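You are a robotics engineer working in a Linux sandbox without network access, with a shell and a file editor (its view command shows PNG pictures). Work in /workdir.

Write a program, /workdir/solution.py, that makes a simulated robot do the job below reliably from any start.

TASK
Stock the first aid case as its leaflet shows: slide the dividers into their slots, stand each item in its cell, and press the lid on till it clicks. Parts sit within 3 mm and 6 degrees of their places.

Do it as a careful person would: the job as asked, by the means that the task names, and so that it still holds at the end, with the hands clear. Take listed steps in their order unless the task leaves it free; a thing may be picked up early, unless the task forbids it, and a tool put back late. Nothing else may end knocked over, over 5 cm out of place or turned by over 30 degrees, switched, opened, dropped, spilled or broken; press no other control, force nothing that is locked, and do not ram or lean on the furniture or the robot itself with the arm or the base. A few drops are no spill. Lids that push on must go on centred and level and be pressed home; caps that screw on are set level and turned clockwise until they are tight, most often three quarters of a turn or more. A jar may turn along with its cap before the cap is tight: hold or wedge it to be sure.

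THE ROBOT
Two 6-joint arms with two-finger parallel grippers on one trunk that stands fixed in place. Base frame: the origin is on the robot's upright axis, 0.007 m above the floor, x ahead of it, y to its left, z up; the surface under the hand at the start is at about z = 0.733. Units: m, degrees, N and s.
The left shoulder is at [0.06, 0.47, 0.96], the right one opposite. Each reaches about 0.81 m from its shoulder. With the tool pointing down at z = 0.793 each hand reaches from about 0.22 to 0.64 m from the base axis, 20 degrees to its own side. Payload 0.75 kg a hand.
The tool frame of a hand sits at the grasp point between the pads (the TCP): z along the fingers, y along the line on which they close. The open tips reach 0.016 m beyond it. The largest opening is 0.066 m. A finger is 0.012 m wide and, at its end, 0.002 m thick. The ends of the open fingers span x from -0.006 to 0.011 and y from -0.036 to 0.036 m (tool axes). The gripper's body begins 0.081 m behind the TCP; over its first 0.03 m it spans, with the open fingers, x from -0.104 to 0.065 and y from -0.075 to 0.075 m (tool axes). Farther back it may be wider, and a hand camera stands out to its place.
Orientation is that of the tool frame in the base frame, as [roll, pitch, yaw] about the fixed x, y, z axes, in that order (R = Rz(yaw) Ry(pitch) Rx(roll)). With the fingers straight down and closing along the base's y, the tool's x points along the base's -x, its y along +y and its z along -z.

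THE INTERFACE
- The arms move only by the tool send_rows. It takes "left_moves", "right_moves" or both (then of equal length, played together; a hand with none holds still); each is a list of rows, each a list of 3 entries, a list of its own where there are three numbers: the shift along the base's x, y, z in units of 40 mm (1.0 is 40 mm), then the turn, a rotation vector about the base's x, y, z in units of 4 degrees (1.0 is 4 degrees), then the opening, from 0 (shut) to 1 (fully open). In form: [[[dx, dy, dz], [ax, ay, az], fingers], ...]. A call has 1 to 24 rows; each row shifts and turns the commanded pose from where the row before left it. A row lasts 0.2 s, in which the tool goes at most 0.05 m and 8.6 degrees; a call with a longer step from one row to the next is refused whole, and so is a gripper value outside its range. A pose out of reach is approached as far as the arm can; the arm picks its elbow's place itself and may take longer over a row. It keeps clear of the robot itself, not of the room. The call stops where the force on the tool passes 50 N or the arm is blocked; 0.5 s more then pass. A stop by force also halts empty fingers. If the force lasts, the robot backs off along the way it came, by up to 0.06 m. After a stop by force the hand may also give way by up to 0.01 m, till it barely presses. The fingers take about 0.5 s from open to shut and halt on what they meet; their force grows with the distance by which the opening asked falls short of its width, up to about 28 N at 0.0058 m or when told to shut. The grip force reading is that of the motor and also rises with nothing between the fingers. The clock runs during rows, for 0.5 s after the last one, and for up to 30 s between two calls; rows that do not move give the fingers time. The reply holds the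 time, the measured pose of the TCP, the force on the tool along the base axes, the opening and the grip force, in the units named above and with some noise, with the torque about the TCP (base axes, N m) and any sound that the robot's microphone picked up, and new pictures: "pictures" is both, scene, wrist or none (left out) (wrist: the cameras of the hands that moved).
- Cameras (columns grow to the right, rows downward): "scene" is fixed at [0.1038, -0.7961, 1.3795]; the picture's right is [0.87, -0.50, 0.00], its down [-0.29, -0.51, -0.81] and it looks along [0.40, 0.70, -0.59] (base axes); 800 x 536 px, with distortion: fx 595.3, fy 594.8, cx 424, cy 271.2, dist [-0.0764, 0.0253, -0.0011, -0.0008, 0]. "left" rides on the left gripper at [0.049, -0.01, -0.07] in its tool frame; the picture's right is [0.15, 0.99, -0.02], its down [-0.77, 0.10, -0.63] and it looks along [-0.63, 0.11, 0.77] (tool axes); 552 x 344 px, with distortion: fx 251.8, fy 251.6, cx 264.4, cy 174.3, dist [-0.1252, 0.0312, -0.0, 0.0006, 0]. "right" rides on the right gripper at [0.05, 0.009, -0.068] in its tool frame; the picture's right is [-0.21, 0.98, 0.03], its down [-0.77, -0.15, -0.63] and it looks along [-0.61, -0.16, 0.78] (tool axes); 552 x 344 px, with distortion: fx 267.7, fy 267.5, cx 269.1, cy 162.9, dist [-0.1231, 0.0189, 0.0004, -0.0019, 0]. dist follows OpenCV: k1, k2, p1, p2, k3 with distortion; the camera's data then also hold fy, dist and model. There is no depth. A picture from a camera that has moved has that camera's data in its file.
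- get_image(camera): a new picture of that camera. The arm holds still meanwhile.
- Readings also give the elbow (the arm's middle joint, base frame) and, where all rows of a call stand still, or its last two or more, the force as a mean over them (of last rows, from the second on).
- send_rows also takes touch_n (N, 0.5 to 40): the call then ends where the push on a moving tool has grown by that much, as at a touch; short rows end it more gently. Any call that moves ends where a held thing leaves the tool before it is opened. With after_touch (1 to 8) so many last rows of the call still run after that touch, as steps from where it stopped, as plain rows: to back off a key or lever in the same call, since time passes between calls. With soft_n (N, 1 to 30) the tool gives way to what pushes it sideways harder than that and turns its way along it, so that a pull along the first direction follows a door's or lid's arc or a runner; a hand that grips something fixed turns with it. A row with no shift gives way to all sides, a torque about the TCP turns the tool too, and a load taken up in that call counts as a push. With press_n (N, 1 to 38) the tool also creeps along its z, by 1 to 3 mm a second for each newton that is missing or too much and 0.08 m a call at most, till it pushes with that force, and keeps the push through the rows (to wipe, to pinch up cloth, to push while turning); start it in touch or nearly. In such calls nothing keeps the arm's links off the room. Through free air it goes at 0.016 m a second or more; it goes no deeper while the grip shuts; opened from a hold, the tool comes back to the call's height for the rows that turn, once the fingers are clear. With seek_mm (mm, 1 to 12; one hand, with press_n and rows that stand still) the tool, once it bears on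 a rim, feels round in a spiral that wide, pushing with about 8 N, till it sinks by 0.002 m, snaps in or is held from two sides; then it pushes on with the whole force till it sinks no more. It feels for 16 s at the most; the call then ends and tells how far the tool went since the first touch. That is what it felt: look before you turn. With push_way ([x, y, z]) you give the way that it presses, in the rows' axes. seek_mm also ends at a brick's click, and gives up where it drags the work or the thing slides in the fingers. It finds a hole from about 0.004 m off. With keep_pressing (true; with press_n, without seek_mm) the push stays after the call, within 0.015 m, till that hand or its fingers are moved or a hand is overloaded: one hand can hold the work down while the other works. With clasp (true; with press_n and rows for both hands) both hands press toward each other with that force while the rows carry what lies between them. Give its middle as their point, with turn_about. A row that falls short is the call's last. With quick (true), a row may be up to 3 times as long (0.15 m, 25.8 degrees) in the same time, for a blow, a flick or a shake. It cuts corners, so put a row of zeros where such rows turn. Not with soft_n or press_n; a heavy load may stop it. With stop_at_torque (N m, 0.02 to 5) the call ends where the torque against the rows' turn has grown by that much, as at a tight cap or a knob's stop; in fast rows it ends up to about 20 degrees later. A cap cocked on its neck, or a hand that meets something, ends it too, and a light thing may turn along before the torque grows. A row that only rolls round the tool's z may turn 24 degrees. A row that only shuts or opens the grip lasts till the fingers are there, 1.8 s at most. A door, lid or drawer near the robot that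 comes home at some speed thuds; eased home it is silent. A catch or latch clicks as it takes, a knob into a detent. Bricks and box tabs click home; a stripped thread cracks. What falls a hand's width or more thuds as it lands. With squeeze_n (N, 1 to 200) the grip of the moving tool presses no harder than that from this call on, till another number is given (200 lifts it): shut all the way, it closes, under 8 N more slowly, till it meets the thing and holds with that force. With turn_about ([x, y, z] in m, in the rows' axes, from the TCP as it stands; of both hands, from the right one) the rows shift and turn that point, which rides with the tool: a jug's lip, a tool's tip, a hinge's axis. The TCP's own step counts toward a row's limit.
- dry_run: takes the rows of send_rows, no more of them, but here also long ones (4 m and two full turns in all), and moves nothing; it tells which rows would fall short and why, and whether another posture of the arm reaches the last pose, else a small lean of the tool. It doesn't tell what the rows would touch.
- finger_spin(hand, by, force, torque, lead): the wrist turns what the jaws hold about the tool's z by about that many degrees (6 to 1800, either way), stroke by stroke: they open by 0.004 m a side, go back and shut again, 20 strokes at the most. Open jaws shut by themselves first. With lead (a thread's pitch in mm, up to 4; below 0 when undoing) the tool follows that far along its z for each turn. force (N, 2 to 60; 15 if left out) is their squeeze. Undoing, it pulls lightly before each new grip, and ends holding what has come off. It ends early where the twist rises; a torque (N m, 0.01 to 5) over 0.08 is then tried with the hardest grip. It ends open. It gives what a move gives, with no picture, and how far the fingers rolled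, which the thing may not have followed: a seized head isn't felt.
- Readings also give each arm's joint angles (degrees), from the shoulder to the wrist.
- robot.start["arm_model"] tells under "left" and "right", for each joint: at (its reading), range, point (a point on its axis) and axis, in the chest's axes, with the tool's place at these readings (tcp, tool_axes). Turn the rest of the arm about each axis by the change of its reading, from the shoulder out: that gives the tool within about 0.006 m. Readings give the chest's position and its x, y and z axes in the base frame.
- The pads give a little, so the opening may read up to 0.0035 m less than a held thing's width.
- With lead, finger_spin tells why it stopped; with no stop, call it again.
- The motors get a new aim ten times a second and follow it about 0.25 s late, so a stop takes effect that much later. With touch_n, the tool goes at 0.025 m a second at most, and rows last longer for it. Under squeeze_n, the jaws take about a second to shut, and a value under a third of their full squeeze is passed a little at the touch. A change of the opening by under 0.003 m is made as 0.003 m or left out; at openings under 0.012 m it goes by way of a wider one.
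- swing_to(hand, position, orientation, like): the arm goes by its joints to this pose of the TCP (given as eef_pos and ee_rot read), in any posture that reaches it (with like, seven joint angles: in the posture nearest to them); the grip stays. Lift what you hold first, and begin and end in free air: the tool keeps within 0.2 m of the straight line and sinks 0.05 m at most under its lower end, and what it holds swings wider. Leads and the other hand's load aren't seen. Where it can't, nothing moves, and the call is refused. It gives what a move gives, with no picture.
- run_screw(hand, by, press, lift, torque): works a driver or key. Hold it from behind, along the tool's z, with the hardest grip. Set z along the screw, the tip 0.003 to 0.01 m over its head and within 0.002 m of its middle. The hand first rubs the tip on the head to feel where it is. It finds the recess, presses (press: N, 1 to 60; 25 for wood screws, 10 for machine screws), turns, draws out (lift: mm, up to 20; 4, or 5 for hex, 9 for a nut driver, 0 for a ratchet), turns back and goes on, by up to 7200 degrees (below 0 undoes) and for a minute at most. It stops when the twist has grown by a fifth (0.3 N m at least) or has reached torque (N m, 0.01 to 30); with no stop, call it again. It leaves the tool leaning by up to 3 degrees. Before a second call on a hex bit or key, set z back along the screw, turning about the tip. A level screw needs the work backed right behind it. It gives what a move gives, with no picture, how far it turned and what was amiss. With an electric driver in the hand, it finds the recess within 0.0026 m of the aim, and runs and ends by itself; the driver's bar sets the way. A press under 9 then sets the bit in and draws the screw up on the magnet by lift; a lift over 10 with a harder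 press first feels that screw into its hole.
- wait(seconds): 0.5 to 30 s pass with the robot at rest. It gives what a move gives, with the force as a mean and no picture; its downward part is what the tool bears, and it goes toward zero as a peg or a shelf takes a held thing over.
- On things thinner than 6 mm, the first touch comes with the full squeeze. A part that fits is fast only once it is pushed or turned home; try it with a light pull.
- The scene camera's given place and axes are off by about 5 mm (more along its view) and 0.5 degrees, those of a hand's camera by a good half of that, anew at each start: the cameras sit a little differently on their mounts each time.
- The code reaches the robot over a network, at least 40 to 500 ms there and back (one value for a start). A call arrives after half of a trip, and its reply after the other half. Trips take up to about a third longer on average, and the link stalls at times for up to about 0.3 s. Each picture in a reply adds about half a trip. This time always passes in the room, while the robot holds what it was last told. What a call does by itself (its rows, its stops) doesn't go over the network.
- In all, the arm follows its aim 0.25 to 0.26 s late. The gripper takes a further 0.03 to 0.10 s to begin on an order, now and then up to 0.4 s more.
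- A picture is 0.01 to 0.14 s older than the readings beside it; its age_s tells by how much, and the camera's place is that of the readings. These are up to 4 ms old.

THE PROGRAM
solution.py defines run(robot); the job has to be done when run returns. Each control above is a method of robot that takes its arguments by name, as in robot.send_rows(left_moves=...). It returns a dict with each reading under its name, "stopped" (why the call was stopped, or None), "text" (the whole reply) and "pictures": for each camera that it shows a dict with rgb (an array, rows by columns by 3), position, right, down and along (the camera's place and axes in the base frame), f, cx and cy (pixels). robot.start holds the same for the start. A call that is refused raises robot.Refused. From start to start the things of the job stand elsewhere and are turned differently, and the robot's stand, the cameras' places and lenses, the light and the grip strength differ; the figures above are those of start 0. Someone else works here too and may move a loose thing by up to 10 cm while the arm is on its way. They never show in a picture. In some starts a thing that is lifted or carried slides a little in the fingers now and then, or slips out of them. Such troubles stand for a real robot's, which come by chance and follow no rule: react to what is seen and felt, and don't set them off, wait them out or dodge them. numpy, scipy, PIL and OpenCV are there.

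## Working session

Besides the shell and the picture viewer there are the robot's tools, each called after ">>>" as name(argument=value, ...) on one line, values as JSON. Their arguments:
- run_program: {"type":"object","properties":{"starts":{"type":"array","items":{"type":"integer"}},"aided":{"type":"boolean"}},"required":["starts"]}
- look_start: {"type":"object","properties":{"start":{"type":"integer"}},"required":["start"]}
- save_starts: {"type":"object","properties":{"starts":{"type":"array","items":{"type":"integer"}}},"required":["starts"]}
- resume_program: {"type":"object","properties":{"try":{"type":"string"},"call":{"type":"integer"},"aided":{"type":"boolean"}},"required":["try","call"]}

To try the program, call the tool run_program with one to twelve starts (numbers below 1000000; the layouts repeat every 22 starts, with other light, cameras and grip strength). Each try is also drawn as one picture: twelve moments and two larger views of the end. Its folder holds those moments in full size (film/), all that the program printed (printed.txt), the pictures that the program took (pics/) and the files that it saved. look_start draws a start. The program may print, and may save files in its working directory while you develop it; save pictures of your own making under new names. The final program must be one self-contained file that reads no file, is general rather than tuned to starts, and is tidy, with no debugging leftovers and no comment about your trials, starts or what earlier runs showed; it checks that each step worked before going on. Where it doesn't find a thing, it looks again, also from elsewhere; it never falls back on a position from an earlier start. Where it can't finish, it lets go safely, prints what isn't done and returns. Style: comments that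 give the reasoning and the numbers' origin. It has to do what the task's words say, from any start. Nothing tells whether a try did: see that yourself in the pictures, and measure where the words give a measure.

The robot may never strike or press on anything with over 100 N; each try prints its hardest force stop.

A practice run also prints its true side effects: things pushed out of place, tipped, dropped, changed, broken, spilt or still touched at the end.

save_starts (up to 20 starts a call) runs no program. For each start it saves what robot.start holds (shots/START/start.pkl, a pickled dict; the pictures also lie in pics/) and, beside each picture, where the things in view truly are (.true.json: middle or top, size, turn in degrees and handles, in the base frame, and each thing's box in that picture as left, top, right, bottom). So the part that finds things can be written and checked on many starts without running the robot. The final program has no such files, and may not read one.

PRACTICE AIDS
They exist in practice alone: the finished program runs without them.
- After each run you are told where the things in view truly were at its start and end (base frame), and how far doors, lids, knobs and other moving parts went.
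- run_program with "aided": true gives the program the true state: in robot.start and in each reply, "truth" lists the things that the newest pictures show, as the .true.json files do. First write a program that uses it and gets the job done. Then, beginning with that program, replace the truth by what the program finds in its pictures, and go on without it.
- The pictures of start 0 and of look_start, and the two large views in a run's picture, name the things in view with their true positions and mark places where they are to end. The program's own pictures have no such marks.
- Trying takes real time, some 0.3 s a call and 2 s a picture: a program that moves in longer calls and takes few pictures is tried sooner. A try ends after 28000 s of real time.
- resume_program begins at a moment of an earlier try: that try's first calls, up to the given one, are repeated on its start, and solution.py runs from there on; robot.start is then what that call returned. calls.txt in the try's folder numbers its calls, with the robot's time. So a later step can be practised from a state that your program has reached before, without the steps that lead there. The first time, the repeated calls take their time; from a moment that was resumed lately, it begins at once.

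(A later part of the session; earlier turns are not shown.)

```bash
cd /workdir && cat src/60_job.py
```

```text
# ----------------------------------------------------------------------------
# The job
# ----------------------------------------------------------------------------

# By how much a held part may be off, about the fingers' ends, if it has stayed as gripped and if it hasn't.
UNMOVED = np.array([0.7, 0.4, 0.7, 0.6, 0.8, 0.8]) * spread(MM, DEG)
SLID = np.array([3, 0.4, 3, 2, 4, 1.5]) * spread(MM, DEG)
IN_SEAT = np.diag([3 * MM, 3 * MM, 0.7 * MM, 1 * DEG, 1 * DEG, 3 * DEG])


class Job(Bench):
    def __init__(self, robot):
        super().__init__(robot)
        self.tries = collections.Counter()      # for each seat
        self.stations = {}                      # where the case was left for each arm's stage of the work
        self.taken_from = None                  # the poses of part and tool at the last grip

    def bring_case(self):
        """Slides the case to where the next stage is easy: the dividers, or the items and the lid."""
        seats = [seat for seat in self.empty_seats if seat.kind is DIVIDER] or self.empty_seats
        tasks = [(self.left if seat.kind in ITEMS else self.right, seat) for seat in seats]
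        last = self.stations.get(seats[0].kind is DIVIDER)
        if last is not None and np.abs(carry(last, FOOT) - carry(self.case.frame, FOOT)).max() < 0.02:
            return
        # A touch on their tray topples the dividers, so it is given a wider berth.
        berth = self.trays[0].at(pose((0, 7 * MM * (seats[0].kind is DIVIDER), 0)) @ self.trays[0].frame)
        obstacles = Terrain(0, [*self.trays, berth, *self.leaflet, *filter(self.is_outside, self.loose)])
        for _ in range(5):
            station = plan_station(self.case, tasks, obstacles, self.borders)
            way = [] if station is None else plan_slide(self.case.frame, station, obstacles)
            if way: note('station', brief(station), 'room', obstacles.room(np.array([self.case.frame, *way]), FOOT) / MM)  #DEV
            terrain = self.terrain(without=self.case)
            while way and np.isinf((move := plan_haul(self.free_arms, self.case, way, terrain)).cost):
                del way[-2:]
            if not way:
                break
            self.slide_case(move, way)
            self.find_case()
            note('   now', brief(self.case.frame))  #DEV
        self.stations[seats[0].kind is DIVIDER] = self.case.frame

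    def slide_case(self, move, way):
        """The case twists in the fingers and the arm trails, so each leg starts from a new sighting."""
        arm, grip = move.arm, inverse(self.case.frame) @ move.origin @ move.grip
        note('slide', arm.side, brief(self.case.frame), brief(way[-1]), 'grip', grip[:3, 3] / MM, 'cost %.1f' % move.cost)  #DEV
        arm.opening = move.opening
        self.travel(arm, raised(self.case.frame @ grip, 0.05), pictures='wrist', squeeze_n=CASE.squeeze)
        seen = self.sight_case(arm.view())
        if seen is None:
            return
        tool = seen @ grip
        arm.move(raised(tool, 0.025), pace=0.012)
        if arm.feel(tool):
            arm.grip(CASE.squeeze)
            note('   gap', arm.gap)  #DEV
            for goal in way + way[-1:]:
                tool = goal @ inverse(raised(self.case.frame, goal[2, 3] - self.tracker.table)) @ tool
                if arm.gap < 2 * MM or not arm.chain.reaches(tool):
                    break
                moved = arm.move(tool, pace=0.008, free=False, stride=5 * MM, pictures='wrist')
                self.tracker.doubt(4 * MM, 3 * DEG, arm.tool @ inverse(grip))
                if self.sight_case(arm.view()) is None or not moved or arm.miss(tool).max() > 0.015:
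                    break
                grip = inverse(self.case.frame) @ arm.tool
                note('   leg', mmdeg(step_to(goal, self.case.frame))[[0, 1, 5]], mmdeg(step_to(tool, arm.tool)))  #DEV
            arm.relax()
            arm.release()
        self.tracker.doubt(0.01, 5 * DEG)
        arm.move(raised(arm.tool, 0.045), pace=0.015)

    def direct_move(self, seat):
        """The move that brings the handiest part of its kind to the seat; None if there is no such part."""
        return min((plan_move(self.arms, thing, self.case.frame @ seat.frame, self.terrain(thing))
                    for thing in self.loose if thing.kind is seat.kind), key=lambda move: move.cost, default=None)

    def next_seat(self):
        """The first empty one; but an item that is hemmed in on the table waits till others have made room."""
        def blocked(seat):
            move = self.direct_move(seat)
            return move and np.isinf(move.cost) and self.is_outside(move.thing)

        seats = list(itertools.takewhile(lambda seat: seat.kind in ITEMS, self.empty_seats))
        if not seats or len(self.free_arms) < 2:
            return self.empty_seats[0]
        return next(itertools.filterfalse(blocked, seats), min(seats, key=lambda seat: self.tries[seat]))

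    def choose(self, seat):
        """The next move toward the seat, by way of a stop on the table if the part needs a new grip."""
        goal, move = self.case.frame @ seat.frame, self.direct_move(seat)
        if move is None:
            raise Stuck(f'the {seat.name} is not to be found')
        if move.cost > 13:      # more than two easy moves would cost
            others = [*self.hiders(move.thing), *self.leaflet]
            places = itertools.islice(free_places(self.tracker.table, self.trays, others, self.borders), 8)
            stops = [upright(*place, yaw * DEG) @ rest
                     for place in places for yaw in range(0, 360, 45) for rest in move.thing.rests]
            room = Terrain(0, others).room(np.reshape(stops, (-1, 4, 4)), skin_of(move.thing.solids, 10 * MM))
            move = plan_move(self.arms, move.thing, goal, self.terrain(move.thing), np.array(stops)[room > 8 * MM])
        if np.isinf(move.cost):
            self.loose.remove(move.thing)
            raise Mishap(f'no grip takes the {seat.name} to its place')
        return move

    def sight_loose(self, thing, view):
        fit = best_fit(thing, [view], self.hiders(), NUDGED)
        show('before', fit)  #DEV
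        note('   shift', mmdeg(step_to(thing.frame, fit.thing.frame)))  #DEV
        if not fit.confirmed:
            raise Mishap(f'the {thing.name} is not where it was')
        return fit.thing

    def take(self, move):
        """Picks the part up, after a look at it past the fingers and another from just above it."""
        arm, thing = move.arm, move.thing
        grip, tool = inverse(thing.frame) @ move.origin @ move.grip, move.origin @ move.grip
        note('take', thing.name, arm.side, brief(move.origin), 'cost %.1f' % (move.cost - 3), 'tip', carry(move.grip, TIP) / MM, 'axis', move.grip[:3, 2] * 100)  #DEV
        rise = carry(thing.frame, thing.corners)[:, 2].max() - carry(tool, TIP)[2] + 8 * MM
        arm.opening = OPEN
        aside = np.sign(arm.mount[1, 3]) * (OPEN - move.opening) / 2
        terrain, skin = self.terrain(), arm.skin(OPEN)
        peeks = [raised(tool @ pose((30 * MM, aside, -back * MM)), up * MM)
                 for up in range(0, 100, 10) for back in (60, 90)]
        peek = next((peek for peek in peeks if terrain.clearance(peek, skin)[0] > 0.01), peeks[-1])
        self.travel(arm, peek, pictures='wrist', squeeze_n=CASE.squeeze)
        self.loose.remove(thing)
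        thing = self.sight_loose(thing, arm.view())
        tool, arm.opening = thing.frame @ grip, move.opening
        arm.move(raised(tool, max(rise + 16 * MM, arm.tool[2, 3] - tool[2, 3])), pace=0.02)
        arm.move(raised(tool, rise), pace=0.012, pictures='wrist')
        tool = self.sight_loose(thing, arm.view()).frame @ grip
        arm.settle(raised(tool, rise), 2 * MM, 4 * MM)
        if not arm.feel(tool):
            raise Mishap(f'the fingers met something at the {thing.name}')
        arm.settle(tool, 2 * MM)
        # A divider that is pushed, snatched or lifted briskly jolts its tray, and the others fall.
        delicate = thing.kind is DIVIDER
        if delicate:
            arm.centre(tool, 0.45 * MM)
        for squeeze in [5] * delicate + [thing.squeeze]:
            arm.grip(squeeze)
        note('   gap %.1f' % (arm.gap / MM), arm.reply[arm.side + '_gripper_force'])  #DEV
        if not 0.4 * move.width < arm.gap < move.width + 6 * MM:
            raise Mishap(f'the fingers missed the {thing.name}')
        self.taken_from, arm.clamp = (tool @ inverse(move.grip), tool), arm.gap
        arm.held = thing.kind.squeezed.at(pose((inverse(arm.tool) @ tool)[:3, 3] * [1, 0, 1]) @ inverse(move.grip))
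        arm.bear(thing.weight)
        if delicate:
            arm.move(raised(arm.tool, 0.014), pace=0.004, stride=2 * MM)
        arm.move(raised(tool, 0.04), pace=0.012, free=thing.kind is not LID)
        if thing.kind is LID:
            arm.draw_in()

    def sight_held(self, view):
        """Measures how the part sits in the fingers, where it may have slid down or swung.

        One view leaves some doubt, so a greater change is believed only if it fits clearly better.
        """
        arm, axes, hiders = view.arm, view.tool[:3, :3], self.hiders()
        if arm.held.soft:       # its dent varies more than its place does
            return
        guess = arm.held.at(view.tool @ arm.held.frame)
        freedom = linalg.block_diag(axes, axes)
        freedom[:3, 3:] = np.cross(axes.T, guess.place - carry(view.tool, TIP)).T
        fits = [(Fit(guess, [view], hiders, freedom * UNMOVED, (4, 3, 2)), 0.1 * (guess.kind in ITEMS)),
                (best_fit(guess, [view], hiders, freedom * SLID), 0)]
        if fits[1][0].support < 0.6:
            frames = [raised(guess.frame, -drop * MM) for drop in (8, 16, 24, 32)]
            frames += [view.tool @ pose(TIP + (0, 0, z * MM), (0, turn * DEG, 0)) @ pose(-TIP) @ arm.held.frame
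                       for turn in range(-30, 31, 10) for z in (0, 8)]
            fits += [(best_fit(guess.at(frame), [view], hiders, 1.5 * freedom * SLID), -0.1) for frame in frames]
        fit = max(fits, key=lambda entry: entry[0].merit + entry[1])[0]
        show('held', fit)  #DEV
        note('   in hand', mmdeg(step_to(np.eye(4), inverse(guess.frame) @ fit.thing.frame)))  #DEV
        if fit.confirmed:
            arm.held = arm.held.at(inverse(view.tool) @ fit.thing.frame)

    def vantage(self, arm, tool):
        """A pose near this one, turned alike, from which much of the case shows past the hand and its load."""
        steps = np.linspace(-1, 1, 7) * (0.09 + arm.held.size[1] * 0.6)
        shifts = np.array(list(itertools.product(steps, steps, (0.012, 0.05))))
        tools = np.array([pose(shift) @ tool for shift in shifts])
        usable = (arm.chain.slack(tools) > 0) & (self.terrain().clearance(tools, arm.skin(arm.gap)) > 0.01)
        costs = np.sum((shifts / 0.15) ** 2, 1) + strain(arm, 2 * arm.held.weight, tools)
        view, best = copy.copy(arm.last_view), (np.inf, raised(tool, 0.012))
        view.gap = arm.gap
        for cost, tool in sorted(zip(costs[usable], tools[usable]), key=lambda entry: entry[0]):
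            if cost + 0.2 < best[0]:
                view.refresh(tool)
                outline = Outline(view, self.case, [*self.hiders(self.case), arm.held.sign.at(tool @ arm.held.frame)])
                best = min(best, (cost + 150 / (outline.count + 1), tool), key=lambda entry: entry[0])
        return best[1]

    def hover(self, arm, seat, target):
        """Brings the held part to the target over its seat, and returns the case's pose as seen from there."""
        for number in range(4):
            self.travel(arm, self.vantage(arm, self.case.frame @ target @ inverse(arm.held.frame)), pictures='wrist')
            self.sight_held(arm.view())
            case = self.sight_case(arm.last_view)
            if case is None and number % 2 == 0:        # the other hand has a free view
                self.find_case()
                self.bring_case()
                continue
            case = self.case.frame if case is None else case
            if not self.has_room(arm, raised(case @ seat @ inverse(arm.held.frame), 8 * MM)):
                break
            self.travel(arm, case @ target @ inverse(arm.held.frame), pace=0.02, pictures='wrist')
            if (case := self.sight_both(arm.view(), case)) is not None:
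                return case
        raise Mishap(f'the {arm.held.name} cannot be put in as it is held')

    def sight_both(self, view, case):
        """Refines the case's pose by what little shows of it; None if it or the held part has shifted."""
        arm, before = view.arm, view.arm.held
        self.sight_held(view)
        part = arm.held.sign.at(view.tool @ arm.held.frame)
        fit = best_fit(CASE.at(case), [view], [*self.tracker.contents(case), part], 0.3 * JOLTED)
        show('near', fit)  #DEV
        compare(part, fit.thing.frame)  #DEV
        if np.linalg.norm(arm.held.middle - before.middle) > 4 * MM or fit.support < 0.35 and fit.count > 60:
            note('SHIFTED')  #DEV
            arm.held = before
            return None
        return fit.thing.frame if fit.support > 0.5 and fit.count > 40 else case

    def slide_in(self, arm, seat):
        """A divider has 0.6 mm of play lengthwise and no lead-in, which is less than the arm errs.

        So it goes in by one corner, is drawn against that end of the slot, and is then set level.
        """
        def tilted(end, angle, inward, upward):
            corner = np.array([0, end * DIVIDER.size[1] / 2, 0])
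            shift = np.array([0, end * (0.65 - inward), RIM - FLOOR + upward]) * MM
            return seat @ pose(corner + shift, (-end * angle * DEG, 0, 0)) @ pose(-corner)

        def ease(end):
            """The corner on the camera's side goes first, unless the other is easier to reach."""
            slack = arm.chain.slack(self.case.frame @ tilted(end, 8, 0, 0) @ inverse(arm.held.frame))
            return min(slack, 0), end * arm.held.frame[0, 1]

        def sunk():
            return RIM * MM - carry(inverse(case) @ arm.tool @ arm.held.frame, DIVIDER.corners)[:, 2].min()

        for inward in (2.7, 4, 1.5, 2.7, 5):
            end = max((1, -1), key=ease)
            case = self.hover(arm, seat, tilted(end, 8, inward, 9))
            tools = [case @ tilted(end, *step) @ inverse(arm.held.frame) for step in (
                (8, inward, 4), (8, inward, -9), (7, inward - 4, -12), (0, inward - 4.5, -16), (0, 0, -31))]
            arm.move(tools[0], pace=0.01)
            arm.settle(tools[0], 1.5 * MM, 4 * MM)
            arm.move(tools[1], pace=0.006, free=False)
            note('   corner %.1f' % (sunk() / MM), mmdeg(step_to(tools[1], arm.tool)))  #DEV
            if sunk() > 3 * MM:
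                arm.move(*tools[2:4], pace=0.004, free=False)
                note('   half %.1f' % (sunk() / MM), mmdeg(step_to(tools[3], arm.tool)))  #DEV
                if sunk() > 9 * MM:
                    arm.move(tools[4], pace=0.008, free=False)
                    note('   down %.1f' % (sunk() / MM), mmdeg(step_to(tools[4], arm.tool)))  #DEV
                    return
            arm.move(raised(arm.tool, sunk() + 15 * MM), pace=0.008, free=False)
        raise Mishap('the divider does not go into its slot')

    def stand_in(self, arm, seat):
        """Lowers the item in stages from above its neighbours, with a last look when it is in its cell.

        It is taken right to the floor, as a bottle that falls by only 2 mm rocks out of place.
        """
        for _ in range(3):
            case = self.hover(arm, seat, raised(seat, 80 * MM))
            tool = case @ seat @ inverse(arm.held.frame)
            arm.move(raised(tool, 76 * MM), pace=0.012)
            stages = (54, 'none'), (35, 'none'), (15, 'wrist')
            if all(arm.feel(raised(tool, height * MM), pictures=pictures) for height, pictures in stages):
                if (case := self.sight_both(arm.view(), case)) is not None:
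                    down = raised(case @ seat @ inverse(arm.held.frame), -2 * MM)
                    arm.feel(down, pace=0.006)
                    arm.settle(down, 1.1 * MM, 3 * MM, free=False)
                    if arm.miss(down)[1] < 9 * MM:
                        return
            arm.move(raised(tool, 90 * MM), pace=0.012, free=False)
        raise Mishap(f'the {arm.held.name} does not go into its cell')

    def put_on(self, arm, seat):
        """The lid fits as closely, so it is hooked over one corner, drawn against it and set level.

        That corner goes down by half of the 9 mm from the rim to the flange, lest it catch outside the flange.
        """
        def tilted(share, outward, upward):
            corner, shift = np.array([0.128, 0.067, 0]), np.array([outward, outward, upward]) * MM
            return seat @ pose(corner + shift, share * DEG * np.array([-3, 1.6, 0])) @ pose(-corner)

        arm.heard = ''
        for outward, height in ((2.2, 4), (3.5, 4), (1.2, 2), (2.2, 5.5)):
            case = self.hover(arm, seat, raised(seat, 62 * MM))
            high, round_items, over, hooked, *rest = (case @ tilted(*step) @ inverse(arm.held.frame) for step in (
                (0, 0, 57), (0, 0, 34), (1, outward, 14), (1, outward, height),
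                (1, -2, height - 1), (0, -1.5, -1), (0, 0, -4)))
            arm.move(high, pace=0.012)
            if arm.feel(round_items) and arm.feel(over):
                arm.settle(over, 1.5 * MM, 2 * MM)
                arm.feel(hooked, pace=0.005)
                arm.settle(hooked, 1.5 * MM, 2.5 * MM, free=False)
                for tool in rest:
                    note('   lid', mmdeg(step_to(np.eye(4), inverse(case @ seat) @ arm.tool @ arm.held.frame)), arm.force)  #DEV
                    arm.feel(tool, pace=0.005)
                note('   lid', mmdeg(step_to(np.eye(4), inverse(case @ seat) @ arm.tool @ arm.held.frame)), arm.force)  #DEV
                if np.all(arm.miss(rest[-1]) < (6 * MM, 11 * MM)):      # its edge is past the rim
                    arm.press((12, 22, 29, 34, 38, 41, 44), until=lambda: arm.clicked)
            if arm.clicked:
                return
            note('LID FAILED')  #DEV
            arm.move(high, pace=0.008, free=False)
        raise Mishap('the lid does not click home')

    def set_down(self, arm, frame):
        """Puts the held part down at this pose on the table."""
        note('SET DOWN', brief(frame))  #DEV
        tool = frame @ inverse(arm.held.frame)
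        self.travel(arm, raised(tool, 0.04))
        for height in (0.015, -0.001):
            arm.feel(raised(tool, height), pace=0.006)
        self.loose.append(self.let_go(arm).at(frame))

    @staticmethod
    def let_go(arm):
        part = arm.held
        arm.release()
        arm.move(raised(arm.tool, 0.04), pace=0.01)
        return part

    def inspect(self, arm, seats, distance):
        """Checks that the parts sit well, by more views where in doubt. Those that don't are loose again."""
        views, fits = [], {}
        place = carry(self.case.frame, np.mean([seat.middle for seat in seats], 0))
        for view in self.looks(arm, place, distance, ((25, 30, -30), (15, -45, 15), (35, 0, 30))):
            if (case := self.sight_case(view)) is None:
                self.find_case()
                continue
            view.refresh(inverse(case) @ view.tool)
            views.append(view)
            for seat in seats:
                others = [CASE.at(np.eye(4)), *(part for other, part in self.seated.items() if other is not seat)]
                fits[seat] = best_fit(self.seated[seat], views, others, IN_SEAT)
                show('after', fits[seat])  #DEV
                note('   SEAT', seat.name, mmdeg(np.r_[fits[seat].thing.middle - seat.middle, step_to(self.seated[seat].frame, fits[seat].thing.frame)[3:]]), 's%.2f c%.2f' % (fits[seat].support, fits[seat].colouring))  #DEV
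                compare(fits[seat].thing.at(case @ fits[seat].thing.frame), case)  #DEV
            seats = [seat for seat in seats if not self.sits_well(fits[seat], seat)]
            if not seats:
                return
        for seat in filter(fits.get, seats):
            if fits[seat].confirmed or fits[seat].quality < 0.2:
                note('UNSEATED', seat.name)  #DEV
                del self.seated[seat]
            if fits[seat].confirmed:
                self.loose.append(fits[seat].thing.at(self.case.frame @ fits[seat].thing.frame))

    def sits_well(self, fit, seat):
        """The task allows 3 mm and 6 degrees. One view errs by up to 1.5 mm, three by half of that."""
        allowed = min(2.1 + 0.15 * self.tries[seat], 3) - 0.3 * (3 - len(fit.views))
        frame = fit.thing.frame
        turn = wrap(yaw_of(frame), np.pi) if len(seat.turns) == 2 else 0
        return (fit.confirmed and np.linalg.norm(fit.thing.middle - seat.middle) < allowed * MM
                and np.hypot(tilt_of(frame), turn) < 5 * DEG)

    def stock(self, seat):
        """Moves one part to the seat or toward it."""
        self.free_hands()
        self.search(self.at_work[0].tool[:3, 3])
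        self.unseen = []
        self.bring_case()
        if seat.kind is LID:
            self.inspect(self.left, [other for other in self.seated if other.kind in ITEMS], 0.28)
            if self.empty_seats != [seat]:
                return
        move = self.choose(seat)
        target = inverse(self.case.frame) @ move.goal
        move.arm.tried += [move.origin @ move.grip, move.goal @ move.grip]
        self.take(move)
        if move.last:
            {DIVIDER: self.slide_in, LID: self.put_on}.get(seat.kind, self.stand_in)(move.arm, target)
            self.seated[seat] = self.let_go(move.arm).at(target)
            if seat.kind is not LID:
                self.inspect(move.arm, [seat], 0.2)
        else:
            self.set_down(move.arm, move.goal)

    def put_back(self, arm):
        """Where it was taken. If it has swung too far for that, the hand goes back as it came."""
        frame, tool = self.taken_from
        if not self.has_room(arm, raised(frame, 8 * MM) @ inverse(arm.held.frame)):
            feet = [carry(stand, arm.held.corners)[:, 2].min() for stand in (frame, tool @ arm.held.frame)]
            frame = raised(tool, max(0, feet[0] - feet[1])) @ arm.held.frame
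        self.set_down(arm, frame)

    def free_hands(self):
        """Puts back what a hand holds, and lifts the fingers clear."""
        for arm in self.arms:
            if arm.held:
                self.put_back(arm)
            elif arm.tool[2, 3] < self.tracker.table + 0.11:
                self.let_go(arm)

    def work(self):
        if self.seats: self.survey = bool  #DEV
        if not any(attempt(self.survey) for _ in range(3)):
            raise Stuck('the things on the table cannot be made out')
        while self.empty_seats:
            checkpoint(self)  #DEV
            seat = self.next_seat()
            self.tries[seat] += 1
            if self.tries[seat] > 10:
                raise Stuck(f'the {seat.name} would not go into its place')
            if self.tries[seat] == 1:
                self.left.tried, self.right.tried = [], []
            if self.tries[seat] % 3 == 0:       # another place for the case may help
                self.stations.clear()
            attempt(self.stock, seat)


def attempt(step, *arguments):
    """Whether the step gets through without a mishap."""
    try:
        step(*arguments)
    except Mishap as mishap:
        note('MISHAP', mishap)  #DEV
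        print(f'Trying again, as {mishap}.')
        return False
    return True


def run(robot):
    job = Job(robot)
    job = restore(job, robot)  #DEV
    try:
        job.work()
        print('The case is stocked and its lid has clicked home.')
    except Stuck as trouble:
        left = ', '.join(seat.name for seat in job.empty_seats) or 'everything'
        print(f'Not done, as {trouble}. Still to be put in place: {left}.')
        with contextlib.suppress(Stuck):
            job.free_hands()
    for arm in list(job.at_work):
        with contextlib.suppress(Stuck):
            job.park(arm)
```

```bash
cd /workdir && cat src/50_bench.py
```

```text
# ----------------------------------------------------------------------------
# What is known of the table, and the looking that it takes
# ----------------------------------------------------------------------------

# Ways to look at a place: slant from the vertical, bearing from the shoulder's, and roll (degrees).
SIGHTS = np.array(list(itertools.product(range(5, 66, 10), range(-75, 76, 15), range(-60, 61, 15))))
ALL_ROUND = [(20, 0, 0), (45, -40, 40), (30, -30, -50), (45, 40, -40), (30, 30, 50)]
FROM_ABOVE = [(5, 0, 0), (25, -45, 15), (25, 45, -15)]
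NUDGED = np.diag([4 * MM, 4 * MM, 2 * MM, 0.5 * DEG, 0.5 * DEG, 3 * DEG])
SHIFTED = np.diag([4 * MM, 4 * MM, 3 * MM, 0, 0, 5 * DEG])
TUMBLED = np.diag([5 * MM, 5 * MM, 6 * MM, 10 * DEG, 10 * DEG, 6 * DEG])


class Bench:
    def __init__(self, robot):
        self.left, self.right = self.arms = [Arm(robot, side) for side in ('left', 'right')]
        self.tracker = CaseTracker(self.arms)
        self.unseen = [UNSEEN.at(self.case.frame)]
        self.trays, self.leaflet = [], []
        self.seats = []         # all parts as they are to sit in the case, in the order of the work
        self.seated = self.tracker.seated
        self.loose = []         # parts that have been found and aren't in their seats
        self.borders = None     # of the part of the table that is known to be there
        self.at_work = list(self.arms)

    @property
    def case(self):
        return self.tracker.case

    @property
    def empty_seats(self):
        return [seat for seat in self.seats if seat not in self.seated]

    @property
    def missing(self):
        return (collections.Counter(seat.kind for seat in self.empty_seats)
                - collections.Counter(thing.kind for thing in self.loose))

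    @property
    def free_arms(self):
        return [arm for arm in self.arms if not arm.held]

    def is_outside(self, thing):
        return self.case.distance([thing.place])[0] > 0.01

    def hiders(self, without=None):
        things = self.case, *self.tracker.contents(self.case.frame), *self.loose
        return [thing for thing in things if thing is not without]

    def terrain(self, without=None):
        return Terrain(self.tracker.table, [DECK, *self.hiders(without), *self.trays, *self.leaflet, *self.unseen])

    def park(self, arm):
        up = arm.chain.within_reach(raised(arm.tool, max(0, self.tracker.table + 0.2 - arm.tool[2, 3])))
        arm.cross(up, arm.home)
        self.at_work.remove(arm)

    def has_room(self, arm, tool):
        return arm.chain.reaches(tool) and self.terrain().clearance(tool, arm.skin(arm.gap, load=False))[0] > 0

    def travel(self, arm, goal, **options):
        """Goes up, across at the least height that clears everything, and down. One arm works at a time."""
        for other in set(self.at_work) - {arm}:
            self.park(other)
        self.at_work = [arm]
        terrain, skin = self.terrain(), arm.skin(max(arm.gap, arm.opening))
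        slip = 0.015 if arm.held else 0         # with the margin, as far as a load can slide down in the fingers
        for height in max(arm.tool[2, 3], goal[2, 3]) + np.arange(0, 0.2, 0.015):
            ends = [arm.chain.within_reach(raised(end, height - end[2, 3])) for end in (arm.tool, goal)]
            if terrain.clearance(raised(arm.chain.line(*ends, 0.012), -slip), skin).min() > 0.02:
                break
        corners = [corner for corner, end in zip(ends, (arm.tool, goal)) if corner[2, 3] > end[2, 3] + MM]
        arm.cross(*corners, goal, **options)

    def look(self, arm, place, distance, sight):
        """A view of the place, taken as nearly in the given way as the arm can."""
        axis = unit(TIP / 2 - arm.mount[:3, 3])         # the line of sight between the fingers
        plumb = pose(turn=unit(np.cross(UP, DOWN @ axis)) * np.arccos(axis[2]))[:3, :3] @ DOWN
        bearing = np.arctan2(*(place - arm.chain.shoulder)[1::-1])
        slant, turn, roll = SIGHTS.T * DEG
        tools = np.tile(np.eye(4), (5, len(SIGHTS), 1, 1))
        tools[..., :3, :3] = Rotation.from_euler('ZYZ', np.c_[bearing + turn, -slant, roll]).as_matrix() @ plumb
        stretches = np.array([[1], [1.15], [1.3], [1.55], [1.9]])
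        aims = arm.mount[:3, 3] + axis * stretches * distance
        tools[..., :3, 3] = place - np.einsum('knij,kj->kni', tools[..., :3, :3], aims)
        costs = np.sum(((SIGHTS - sight) / [20, 45, 45]) ** 2, 1) + ((stretches - 1) / 0.3) ** 2
        fair = arm.chain.slack(tools) > 2 * DEG
        tools = tools[fair][np.argsort(costs[fair])]
        terrain, skin = self.terrain(), arm.skin(OPEN)
        for tool in tools:
            if terrain.clearance(tool, skin)[0] > 0.02:
                arm.opening = OPEN
                self.travel(arm, tool, pictures='wrist')
                return arm.view()
        return None

    def looks(self, arm, place, distance, sights):
        return (view for sight in sights if (view := self.look(arm, place, distance, sight)))

    def sight_case(self, view, wide=False):
        """The case's pose as this view has it, or None. A `wide` search needs all of it in view."""
        held = view.arm.held
        others = self.loose + ([held.sign.at(view.tool @ held.frame)] if held else [])
        fit = self.tracker.match(view, self.case.frame, others, 0.005 if wide else 0.06)
        if wide:
            if fit.support < 0.66:
                fit = max([fit, *self.tracker.search(view, 0.33, others)], key=lambda fit: fit.quality)
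            found = fit.support > 0.58 and fit.count > 100
        else:
            self.tracker.doubt(2 * MM, 1 * DEG)
            found = fit.support > 0.5 and np.linalg.norm(fit.thing.place - self.case.place) < 16 * MM
        show('case', fit)  #DEV
        if found and fit.count > 50 and self.tracker.absorb(view, fit):
            return Fit(self.case, [view], fit.others, NUDGED, (4, 3, 2)).thing.frame
        note('CASE NOT SEEN')  #DEV
        return None

    def find_case(self):
        for arm in sorted(self.free_arms, key=lambda arm: arm not in self.at_work):
            for view in self.looks(arm, self.case.middle, 0.3, FROM_ABOVE):
                before = self.case.place
                if self.sight_case(view, wide=True) is not None and np.linalg.norm(self.case.place - before) < 0.015:
                    return
        raise Mishap('the case is not to be seen')

    def calibrate(self, arm):
        """Finds the camera's mount and white, and the joints' zeros, in views of the case all round."""
        views, whites = [], []
        mounted = False
        for sight in ALL_ROUND[:1] + ALL_ROUND * 2:
            view = self.look(arm, self.case.middle, 0.26 if views else 0.36, sight)
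            mounted = mounted or view and arm.find_mount([view])
            if view and mounted and self.sight_case(view, wide=True) is not None:
                views.append(view)
                rgb = covered(view, self.case)['white'] * arm.white
                rgb = rgb[rgb.max(1) < 248]
                rgb = rgb[rgb.sum(1) >= np.median(rgb.sum(1))]
                whites.append(np.median(rgb / rgb.mean(1, keepdims=True), 0))
                arm.white = np.median(whites, 0)
                self.unseen = [UNSEEN.at(self.case.frame)]
                if len(views) > len(ALL_ROUND):
                    for view in views:
                        view.refresh()
                    return views
        raise Mishap(f'the case is not to be seen from the {arm.side} hand')

    def spot(self, thing, views):
        """The best fit of a big thing that stands on the table, within 20 cm and 40 degrees of its pose."""
        yaws = yaw_of(thing.frame) + np.arange(-40, 41, 2) * DEG
        guesses = Scan(views, thing.place, 0.33).candidates(thing.at(pose(self.tracker.table * UP)), yaws, 24)
        fit = max((Fit(guess, views, self.hiders(), ON_TABLE, (12, 8, 4, 3)) for guess in (thing, *guesses)
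                   if np.linalg.norm(guess.place - thing.place) < 0.2), key=lambda fit: fit.evidence)
        show(thing.name, fit)  #DEV
        return fit

    def measure_tray(self, tray, views):
        """The trays come in various sizes, so each side is shifted to where the views confirm it best."""
        frame = raised(tray.frame, self.tracker.table - tray.place[2])
        sides = np.transpose(span(tray.size[:2] / MM))
        for side in np.eye(4).reshape(4, 2, 2):
            sides = max((sides + by * side for by in range(-24, 25, 3)), key=lambda sides: Fit(
                make_tray(*sides).at(frame), views, self.loose, 0.02 * ON_TABLE, (3,)).support)
        tray = make_tray(*sides).at(frame)
        show('tray', Fit(tray, views, self.loose, 0.02 * ON_TABLE, (3,))); note('   sides', sides.ravel())  #DEV
        return tray

    def read_leaflet(self, views):
        """The parts at their seats, once two views of the drawing agree on them."""
        guess, readings = LEAFLET.at(self.case.frame @ pose((0, 0.2, 0))), []
        for sight in ((55, 0, 0), (55, -30, 0), (45, 30, 0)):
            views += self.looks(self.right, guess.place + 0.05 * UP, 0.3, [sight])
            fit = self.spot(guess, views)
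            if fit.support > 0.7:
                break
        self.leaflet = [fit.thing]
        for arm in self.right, self.left:
            sights = (55, 0, 0), (45, arm.sign * 30, 0), (35, 0, 15), (55, -arm.sign * 30, 0)
            for view in self.looks(arm, (fit.thing.frame @ PANEL)[:3, 3], 0.2, sights):
                close = Fit(fit.thing, [view], (), np.diag(spread(3 * MM, 0.5 * DEG)), (6, 3, 2))
                show('panel', close)  #DEV
                if close.support > 0.6 and (seats := read_drawing(view, close.thing)):
                    readings.append([seat.name for seat in seats])
                    if readings[-1] in readings[:-1]:
                        return seats
        raise Mishap('the leaflet cannot be read')

    def recognise(self, parts, views, place, fallen=False):
        """Adds such missing parts as the views show round the place to the loose ones."""
        scan, fits = Scan(views, place, 0.26), []
        for part in filter(self.missing.get, parts):
            # What has fallen may lie on any face, also in the case or on top of it.
            rests = [raised(rest, height * MM) for rest in part.rests for height in (0, 18, RIM)]
            for rest in rests if fallen else rests[:1]:
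                yaws = np.arange(0, 360 if tilt_of(rest) else 180 if len(part.turns) == 2 else 1, 5) * DEG
                resting = part.at(raised(rest, self.tracker.table + TRAY_FLOOR))
                for guess in scan.candidates(resting, yaws, self.missing[part] + 4):
                    fits.append(best_fit(guess, views, self.hiders(), TUMBLED if fallen else SHIFTED))
        for fit in sorted(fits, key=lambda fit: -fit.quality):
            inner = fit.thing.inner_points
            if self.missing[fit.thing.kind] and all(np.mean(other.distance(inner) < MM) < 0.2 for other in self.hiders()):
                fit = Fit(fit.thing, views, self.hiders(), SHIFTED, (3, 2))
                show(fit.thing.name, fit, save=False)  #DEV
                if fit.confirmed and (fallen or fit.support > 0.5):
                    self.loose.append(fit.thing)
        show_all(views, self.loose)  #DEV

    def survey(self):
        """Finds the case, the leaflet behind it, and the trays with the parts to its right and left."""
        self.trays, self.leaflet, self.loose = [], [], []
        for arm in list(self.at_work):
            self.park(arm)
        self.calibrate(self.left)
        self.seats = self.read_leaflet(self.calibrate(self.right)) + [LID.at(LID_SEAT)]
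        for arm, parts in ((self.right, [DIVIDER, LID]), (self.left, ITEMS)):
            tray = TRAYS[arm.side].at(self.case.frame @ pose((-arm.sign * 0.31, -0.05, 0)))
            views = list(self.looks(arm, tray.place, 0.38, FROM_ABOVE[:1]))
            tray = self.spot(tray, views).thing
            views += self.looks(arm, carry(tray.frame, [0, -tray.size[1] / 5, 0]), 0.3, FROM_ABOVE)
            self.recognise(parts, views, tray.place)
            middle = np.mean([thing.place for thing in self.loose if thing.kind in parts] or [tray.place], 0)
            tray = self.spot(tray.at(pose(middle - tray.place) @ tray.frame), views).thing
            if np.linalg.norm(tray.place - middle) > 0.12:
                raise Mishap(f'no tray shows under the parts on the {arm.side}')
            self.trays.append(self.measure_tray(tray, views))
        note('missing', [part.name for part in self.missing.elements()])  #DEV
        # The trays stand on the table, so all that lies between them is table too.
        corners = np.concatenate([carry(thing.frame, thing.corners) for thing in (*self.trays, self.case)])
        self.borders = ConvexHull(corners[:, :2]).equations

    def search(self, near):
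        """Looks for the missing parts: first near the place, then on the trays, then farther out."""
        places = [near, *(tray.place for tray in self.trays), self.case.place]
        places += [place + (x, y, 0) for place in places[:3] for x, y in ((0, 0.15), (0, -0.15))]
        for place in places:
            if not self.missing:
                return
            note('SEARCH', [part.name for part in self.missing.elements()], place / MM)  #DEV
            place = np.r_[place[:2], self.tracker.table]
            arm = min(self.free_arms, key=lambda arm: np.linalg.norm(place - arm.chain.shoulder))
            views = list(self.looks(arm, place, 0.3, FROM_ABOVE))
            # Whatever moved one part may have moved its neighbours and their tray.
            for thing in [thing for thing in self.loose if np.linalg.norm(thing.place - place) < 0.2]:
                fit = best_fit(thing, views, self.hiders(thing), NUDGED)
                if fit.count > 40:
                    self.loose.remove(thing)
                    self.loose += [fit.thing] * bool(fit.confirmed)
            for k, tray in enumerate(self.trays):
                if np.linalg.norm(tray.place - place) < 0.2 and (fit := self.spot(tray, views)).support > 0.55:
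                    self.trays[k] = fit.thing
            for fallen in False, True:
                self.recognise(self.missing, views, place, fallen)
```

```bash
cd /workdir && cat src/30_arm.py
```

```text
# ----------------------------------------------------------------------------
# The arms
# ----------------------------------------------------------------------------

# The ranges in the robot's arm model, a little less for the lead against friction; neither the elbow
# nor the wrist gets straight. Plans keep a reserve for corrections; the elbow's is 15 mm of reach.
JOINT_LIMITS = np.array([[-122, 122], [-60, 80.5], [10, 165], [-154, 154], [7, 123], [-169, 169]]) * DEG
RESERVE = np.array([2, 2.5, 17, 4, 4, 5]) * DEG
SOFTNESS = np.array([0.15, 0.2, 0.17, 0.3, 0.3, 0]) * DEG     # by how much a joint gives at least for each N m
EASY_LEVER = 0.51       # up to this the shoulder's motor bears the lid with ease


class Chain:
    """An arm's six joints, with all angles zero when it points straight up."""

    def __init__(self, start, side):
        model = start['arm_model'][side]
        shoulder, elbow, wrist = np.array(model['point'])[[1, 3, 5]]
        self.lengths = np.linalg.norm(np.diff([shoulder, elbow, wrist, model['tcp']], axis=0), axis=1)
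        self.shoulder = shoulder + start['chest position']

    def forward(self, angles):
        """The tool's pose at these joint angles, and its Jacobian."""
        upper, fore, hand = self.lengths
        tool, points, axes = pose(self.shoulder), [], []
        for angle, axis, length in zip(angles, (2, 1, 1, 2, 1, 2), (0, upper, fore, 0, hand, 0)):
            points.append(tool[:3, 3])
            axes.append(tool[:3, axis])
            tool = tool @ pose(turn=np.eye(3)[axis] * angle) @ pose((0, 0, length))
        return tool, np.c_[np.cross(axes, tool[:3, 3] - points), axes].T

    def wrist(self, tools):
        """The wrist's centre, from the shoulder."""
        return tools[..., :3, 3] - self.lengths[2] * tools[..., :3, 2] - self.shoulder

    def lever(self, tools):
        """How far out from the shoulder the hand's weight hangs."""
        return np.linalg.norm(tools[..., :2, :] @ [0, 0, -0.15, 1] - self.shoulder[:2], axis=-1)

    def angles(self, tools):
        """The joint angles, elbow up, for one pose of the tool or many."""
        upper, fore, _ = self.lengths
        x, y, z = np.moveaxis(self.wrist(tools), -1, 0)
        bend = np.arccos(np.clip((x * x + y * y + z * z - upper ** 2 - fore ** 2) / (2 * upper * fore), -1, 1))
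        swing = np.arctan2(y, x)
        lift = np.arctan2(np.hypot(x, y), z) - np.arctan2(fore * np.sin(bend), upper + fore * np.cos(bend))
        forearm = Rotation.from_euler('ZY', np.stack([swing, lift + bend], -1).reshape(-1, 2))
        rest = forearm.inv().as_matrix().reshape(tools[..., :3, :3].shape) @ tools[..., :3, :3]
        return np.stack([swing, lift, bend, np.arctan2(rest[..., 1, 2], rest[..., 0, 2]),
                         np.arccos(np.clip(rest[..., 2, 2], -1, 1)),
                         np.arctan2(rest[..., 2, 1], -rest[..., 2, 0])], -1)

    def slack(self, tools):
        """The angle that the most strained joint has to spare beyond its reserve."""
        angles = self.angles(tools)
        return (np.minimum(angles - JOINT_LIMITS[:, 0], JOINT_LIMITS[:, 1] - angles) - RESERVE).min(-1)

    def reaches(self, tool):
        angles = self.angles(tool)
        return np.all(angles == np.clip(angles, *JOINT_LIMITS.T))

    def within_reach(self, tool):
        """The pose drawn level toward the shoulder as far as the arm's length asks."""
        wrist = self.wrist(tool)
        reach = np.sqrt((self.lengths[:2].sum() * np.cos(JOINT_LIMITS[2, 0] / 2)) ** 2 - wrist[2] ** 2)
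        return pose(wrist * [1, 1, 0] * min(0, reach / np.hypot(*wrist[:2]) - 1)) @ tool

    def line(self, origin, goal, pace):
        """Poses that take the tool along a straight line, eased at both ends.

        It turns as the joints would take it, so that none of them runs into its stop, and it never sinks fast.
        """
        first, last = self.angles(origin), self.angles(goal)
        way = goal[:3, 3] - origin[:3, 3]
        steps = int(np.ceil(max(1, np.linalg.norm(way) / pace, -way[2] / 0.016, np.abs(last - first).max() / (8 * DEG),
                                np.linalg.norm(step_to(origin, goal)[3:]) / (200 * DEG * pace))))
        return [self.within_reach(pose(origin[:3, 3] + share * way,
                                       self.forward(first + share * (last - first))[0][:3, :3]))
                for share in np.cumsum([0.5] + [1] * (steps - 1) + [0.5]) / steps]


class Drive:
    """Sends an arm along poses, leading each joint by what friction and weight hold it back.

    That lag is learned from every free move, as the sum of: the offset between the robot's
    commanded pose and the one kept here (6), a dead band in each joint (6), a dead band that
    grows with the joint's load (6), a sag that does so (6), and what a held weight (1) adds to these.
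    """

    def __init__(self, robot, side):
        self.robot, self.side, self.chain = robot, side, Chain(robot.start, side)
        self.heard = ''
        self.read(robot.start)
        self.command, self.opening, self.way = self.reading, OPEN, np.zeros(6)
        self.lag = Estimate(
            np.r_[0, 0, -4 * MM, DEG * np.array([0, .7, 0, .12, .35, .22, .12, .1, .15,
                                                 0, .6, .4, 0, 0, 0, 0, 1.8, 1.6, 0, 0, 0]), 0],
            np.r_[[3 * MM] * 3, DEG * np.repeat([.5, .08, .3, .4], [3, 6, 6, 6]), 0])

    def read(self, reply):
        turn = Rotation.from_euler('xyz', reply[f'{self.side}_ee_rot'], degrees=True)
        self.reply, self.gap = reply, reply[f'{self.side}_finger_gap']
        self.reading = pose(reply[f'{self.side}_eef_pos'], turn.as_matrix())
        self.angles = self.chain.angles(self.reading)
        self.force = np.array(reply[f'{self.side}_force'])
        self.heard += str(reply.get('heard') or '')

    def lead(self, angles):
        """The command that brings the arm to these angles, and how it changes with the lag's numbers."""
        tool, jacobian = self.chain.forward(angles)
        lever = jacobian.T @ np.r_[UP, np.cross(-0.15 * tool[:3, 2], UP)]    # of the hand's weight
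        laden = (lever + 0.27 * self.way * np.abs(lever)) * 0.45 * DEG       # for each newton
        joints = np.c_[np.diag(self.way), np.diag(self.way * np.abs(lever)), np.diag(lever), laden]
        shift, turn, lags = np.split(self.lag.mean, [3, 6])
        return (pose(shift) @ self.chain.forward(angles + joints @ lags)[0] @ pose(turn=turn),
                np.c_[linalg.block_diag(np.eye(3), tool[:3, :3]), jacobian @ joints])

    def play(self, path, free=True, stride=0.048, **options):
        """Runs through these joint angles, by `stride` a row at most. False if it doesn't get through.

        A move that isn't `free` may meet something, so nothing is learned from it.
        """
        before = angles = self.angles
        steps = []
        for wanted in np.clip(np.reshape(path, (-1, 6)), *JOINT_LIMITS.T):
            self.way = np.clip(self.way + (wanted - angles) / (0.03 * DEG), -1, 1)
            angles = wanted
            command = self.lead(wanted)[0]
            step, self.command = step_to(self.command, command), command
            parts = 1 + int(max(np.linalg.norm(step[:3]) / stride, np.linalg.norm(step[3:]) / (8.3 * DEG)))
            steps += [step / parts] * parts
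        # A last row at rest lets the arm arrive before the picture is taken.
        rows = [[(step[:3] / 0.04).tolist(), (step[3:] / (4 * DEG)).tolist(), self.opening / OPEN]
                for step in steps + [np.zeros(6)]]
        pictures = options.pop('pictures', 'none')
        while rows:
            batch, rows = rows[:24], rows[24:]
            try:
                self.read(self.robot.send_rows(**{f'{self.side}_moves': batch}, **options,
                                               pictures='none' if rows else pictures))
            except self.robot.Refused as refusal:
                raise Stuck(f'the robot refused a move ({refusal})') from None
            if self.reply['stopped'] or 'out of reach' in self.reply['text']:
                note('SHORT', self.angles / DEG, self.reply['text'].partition('out of reach')[2][35:110])  #DEV
                self.rebase()
                return False
        if free:
            self.learn(moved=((self.angles - before) * self.way > 0.06 * DEG)
                       | (np.abs(self.angles - before) > 3 * DEG))
        return True

    def learn(self, moved):
        """Each call ends some 0.6 mm and 0.2 degrees off; a joint that stuck tells little."""
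        command, terms = self.lead(self.angles)
        sticking = self.chain.forward(self.angles)[1] * np.where(moved, 0.1, [.15, .8, .4, .2, .2, .2]) * DEG
        noise = np.diag(spread(0.6 * MM, 0.2 * DEG) ** 2) + sticking @ sticking.T
        miss = step_to(command, self.command)
        self.lag.loosen(slice(0, 6), spread(0.1 * MM, 0.02 * DEG))
        if self.lag.surprise(terms, miss, noise) > 9: note('LAG %.0f' % self.lag.surprise(terms, miss, noise), mmdeg(miss), self.angles / DEG)  #DEV
        if self.lag.surprise(terms, miss, noise) > 12:      # not friction: the commanded pose has jumped
            self.lag.loosen(slice(0, 6), spread(3 * MM, 0.7 * DEG))
        else:
            self.lag.update(terms, miss, noise)

    def bear(self, weight):
        """Expects a load of very roughly so many newtons from now on."""
        self.lag.covariance[-1] = self.lag.covariance[:, -1] = 0
        self.lag.mean[-1], self.lag.covariance[-1, -1] = weight, weight ** 2

    def rebase(self):
        """After a stop the robot's commanded pose is the measured one."""
        self.command = self.reading
        self.lag.loosen(slice(0, 6), spread(5 * MM, 1 * DEG))


class Arm(Drive):
    """An arm in true poses: its joints' zeros and its camera's mount are found from the pictures."""

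    def __init__(self, robot, side):
        super().__init__(robot, side)
        self.sign = 1 if side == 'left' else -1
        self.zeros, self.white, self.mount = np.zeros(6), np.ones(3), None
        self.held = None                        # the part in the fingers, in the tool's frame
        self.tried = []                         # poses in which it has tried to hold the present part
        self.ajar, self.clamp = OPEN, 0.0       # the fingers' gap before the last grip, and after it
        if robot.start['t'] > .5: return  #DEV
        self.view()

    def true_pose(self, angles):
        return self.chain.forward(angles + self.zeros)[0]

    @property
    def tool(self):
        return self.true_pose(self.angles)

    @property
    def home(self):
        """High and aside; what the hand holds stays upright."""
        return hand_pose((0.30, self.sign * 0.48, 1.05), 0, lean_of(self.tool) if self.held else -22 * DEG)

    def move(self, *goals, pace=0.035, **options):
        """Goes through the poses in straight lines, by `pace` a row. False if the robot stopped it."""
        legs = [self.chain.line(*ends, pace) for ends in zip((self.tool, *goals), goals)]
        moved = self.play(self.chain.angles(np.concatenate(legs)) - self.zeros, **options)
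        if self.held and not moved:
            self.grip(self.held.squeeze)
        if self.held and self.gap < 0.5 * self.clamp:
            name, self.held = self.held.name, None
            self.bear(0)
            raise Mishap(f'the {name} has slipped from the fingers')
        return moved

    def cross(self, *goals, **options):
        """A move through free air, where only a stalled shoulder should stop the arm."""
        if not self.move(*goals, **options):
            self.draw_in()
            raise Mishap(f'the {self.side} arm was stopped on its way')

    def miss(self, goal):
        """How far the fingers' ends are from where the pose has them: across, and upward."""
        x, y, z = carry(self.tool, TIP) - carry(goal, TIP)
        return np.array([np.hypot(x, y), z])

    def feel(self, goal, pace=0.008, **options):
        """A move that may meet something; the soft arm then stays behind, and the answer is False."""
        moved = self.move(goal, pace=pace, free=False, **options)
        note('      feel', mmdeg(step_to(goal, self.tool)))  #DEV
        return moved and np.all(self.miss(goal) < 6 * MM)

    def settle(self, goal, across, upward=3 * MM, free=True):
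        """Where the arm has stopped too far off it takes new run-ups, since friction holds the joints."""
        for _ in range(4):
            if np.all(np.abs(self.miss(goal)) < (across, upward)) or not self.chain.reaches(goal):
                break
            self.move(raised(goal, 8 * MM), goal, pace=0.008, free=free)
            note('      settle', mmdeg(step_to(goal, self.tool)))  #DEV

    def centre(self, goal, within):
        """Brings the fingers to rest on both sides of the pose, so that they won't push what they close on.

        The command jitters by half a mm from call to call, but friction holds a relaxed arm still.
        """
        for leeway in np.linspace(1, 2, 7):
            self.relax()
            note('      centre', mmdeg(step_to(goal, self.tool)), '%.1f' % (carry(inverse(goal) @ self.tool, TIP)[1] / MM))  #DEV
            if abs(carry(inverse(goal) @ self.tool, TIP)[1]) < leeway * within:
                break
            self.move(raised(goal, 8 * MM), goal, pace=0.008)

    def draw_in(self):
        """Far out, a heavy load can stall the shoulder. So the arm folds slowly, if need be wrist first."""
        for _ in range(5):
            before = self.angles
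            if self.chain.lever(self.tool) < EASY_LEVER:
                return
            self.play(before + np.array([0, -7, 7, 0, 0, 0]) * DEG, free=False, stride=5 * MM)
            note('   draw in', self.angles / DEG, self.force, '%.3f' % self.chain.lever(self.tool))  #DEV
            if self.angles[1] > before[1] - 3 * DEG:
                self.play(self.angles + np.array([0, 0, -4, 0, 12, 0]) * DEG, free=False, stride=5 * MM)

    def press(self, forces, until):
        """Pushes straight down with each of these forces in turn, till the condition holds."""
        angles = self.angles.copy()
        for force in forces:
            angles += SOFTNESS * (self.chain.forward(self.angles)[1][:3].T @ (self.force - force * UP))
            if until() or not self.play(angles, free=False, stride=4 * MM):
                break
            note('   press', force, self.force, self.tool[:3, 3] / MM)  #DEV
        self.relax()

    def relax(self):
        """Takes off the push, so that the arm doesn't spring on when it lets go."""
        self.way = np.zeros(6)
        self.play(self.angles, free=False, stride=0.01)

    def grip(self, squeeze):
        """Under a light squeeze the fingers creep, so this waits till they stand."""
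        self.ajar, self.opening, before = self.opening or self.ajar, 0.0, np.inf
        while before - self.gap > 1.5 * MM:
            before = self.gap
            self.play([], free=False, squeeze_n=squeeze)

    def release(self):
        """Opens as far as before the grip."""
        if self.held: note('   weight %.2f' % self.lag.mean[-1])  #DEV
        self.held, self.opening = None, self.opening or self.ajar
        self.bear(0)
        self.play([], free=False)

    @property
    def clicked(self):
        return 'snap' in self.heard or 'click' in self.heard

    def skin(self, *gaps, load=True):
        """Points on the hand, on its fingers at each of these gaps, and on its load."""
        wedge, root = make_fingers(0).solids[2:]
        finger = np.r_[skin_of((wedge,), 3 * MM), skin_of((root,), 7 * MM)]
        points = [(finger + [0, gap / 2, 0]) * [1, side, 1] for gap in gaps for side in (-1, 1)]
        points += [skin_of(HAND, 12 * MM), carry(self.mount, skin_of(CAMERA, 6 * MM))]
        if self.held and load:
            points.append(carry(self.held.frame, skin_of(self.held.solids, 10 * MM)))
        return np.concatenate(points)

    def view(self):
        """The picture that came with the last reply."""
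        picture = self.reply['pictures'][self.side]
        if self.mount is None:
            axes = Rotation.from_matrix(np.transpose([picture[axis] for axis in ('right', 'down', 'along')]))
            self.mount = inverse(self.reading) @ pose(picture['position'], axes.as_matrix())
        self.last_view = View(self, picture)
        return self.last_view

    def find_mount(self, views):
        """Corrects the camera's given place, some mm off, by where it sees the open fingers."""
        for view in views:
            view.refresh(tool=np.eye(4))
        guesses = [views[0].fingers.at(pose((x * MM, 0, z * MM))) for x in (-2, 2) for z in (-3, 3)]
        freedom = np.diag(spread(5 * MM, 0.2 * DEG))
        fit = max((Fit(guess, views, (), freedom, (24, 24, 12, 6, 3, 2)) for guess in guesses),
                  key=lambda fit: fit.support)
        if fit.support > 0.7:
            self.mount = inverse(fit.thing.frame) @ self.mount
        for view in views:
            view.refresh()
        return fit.support > 0.7
```

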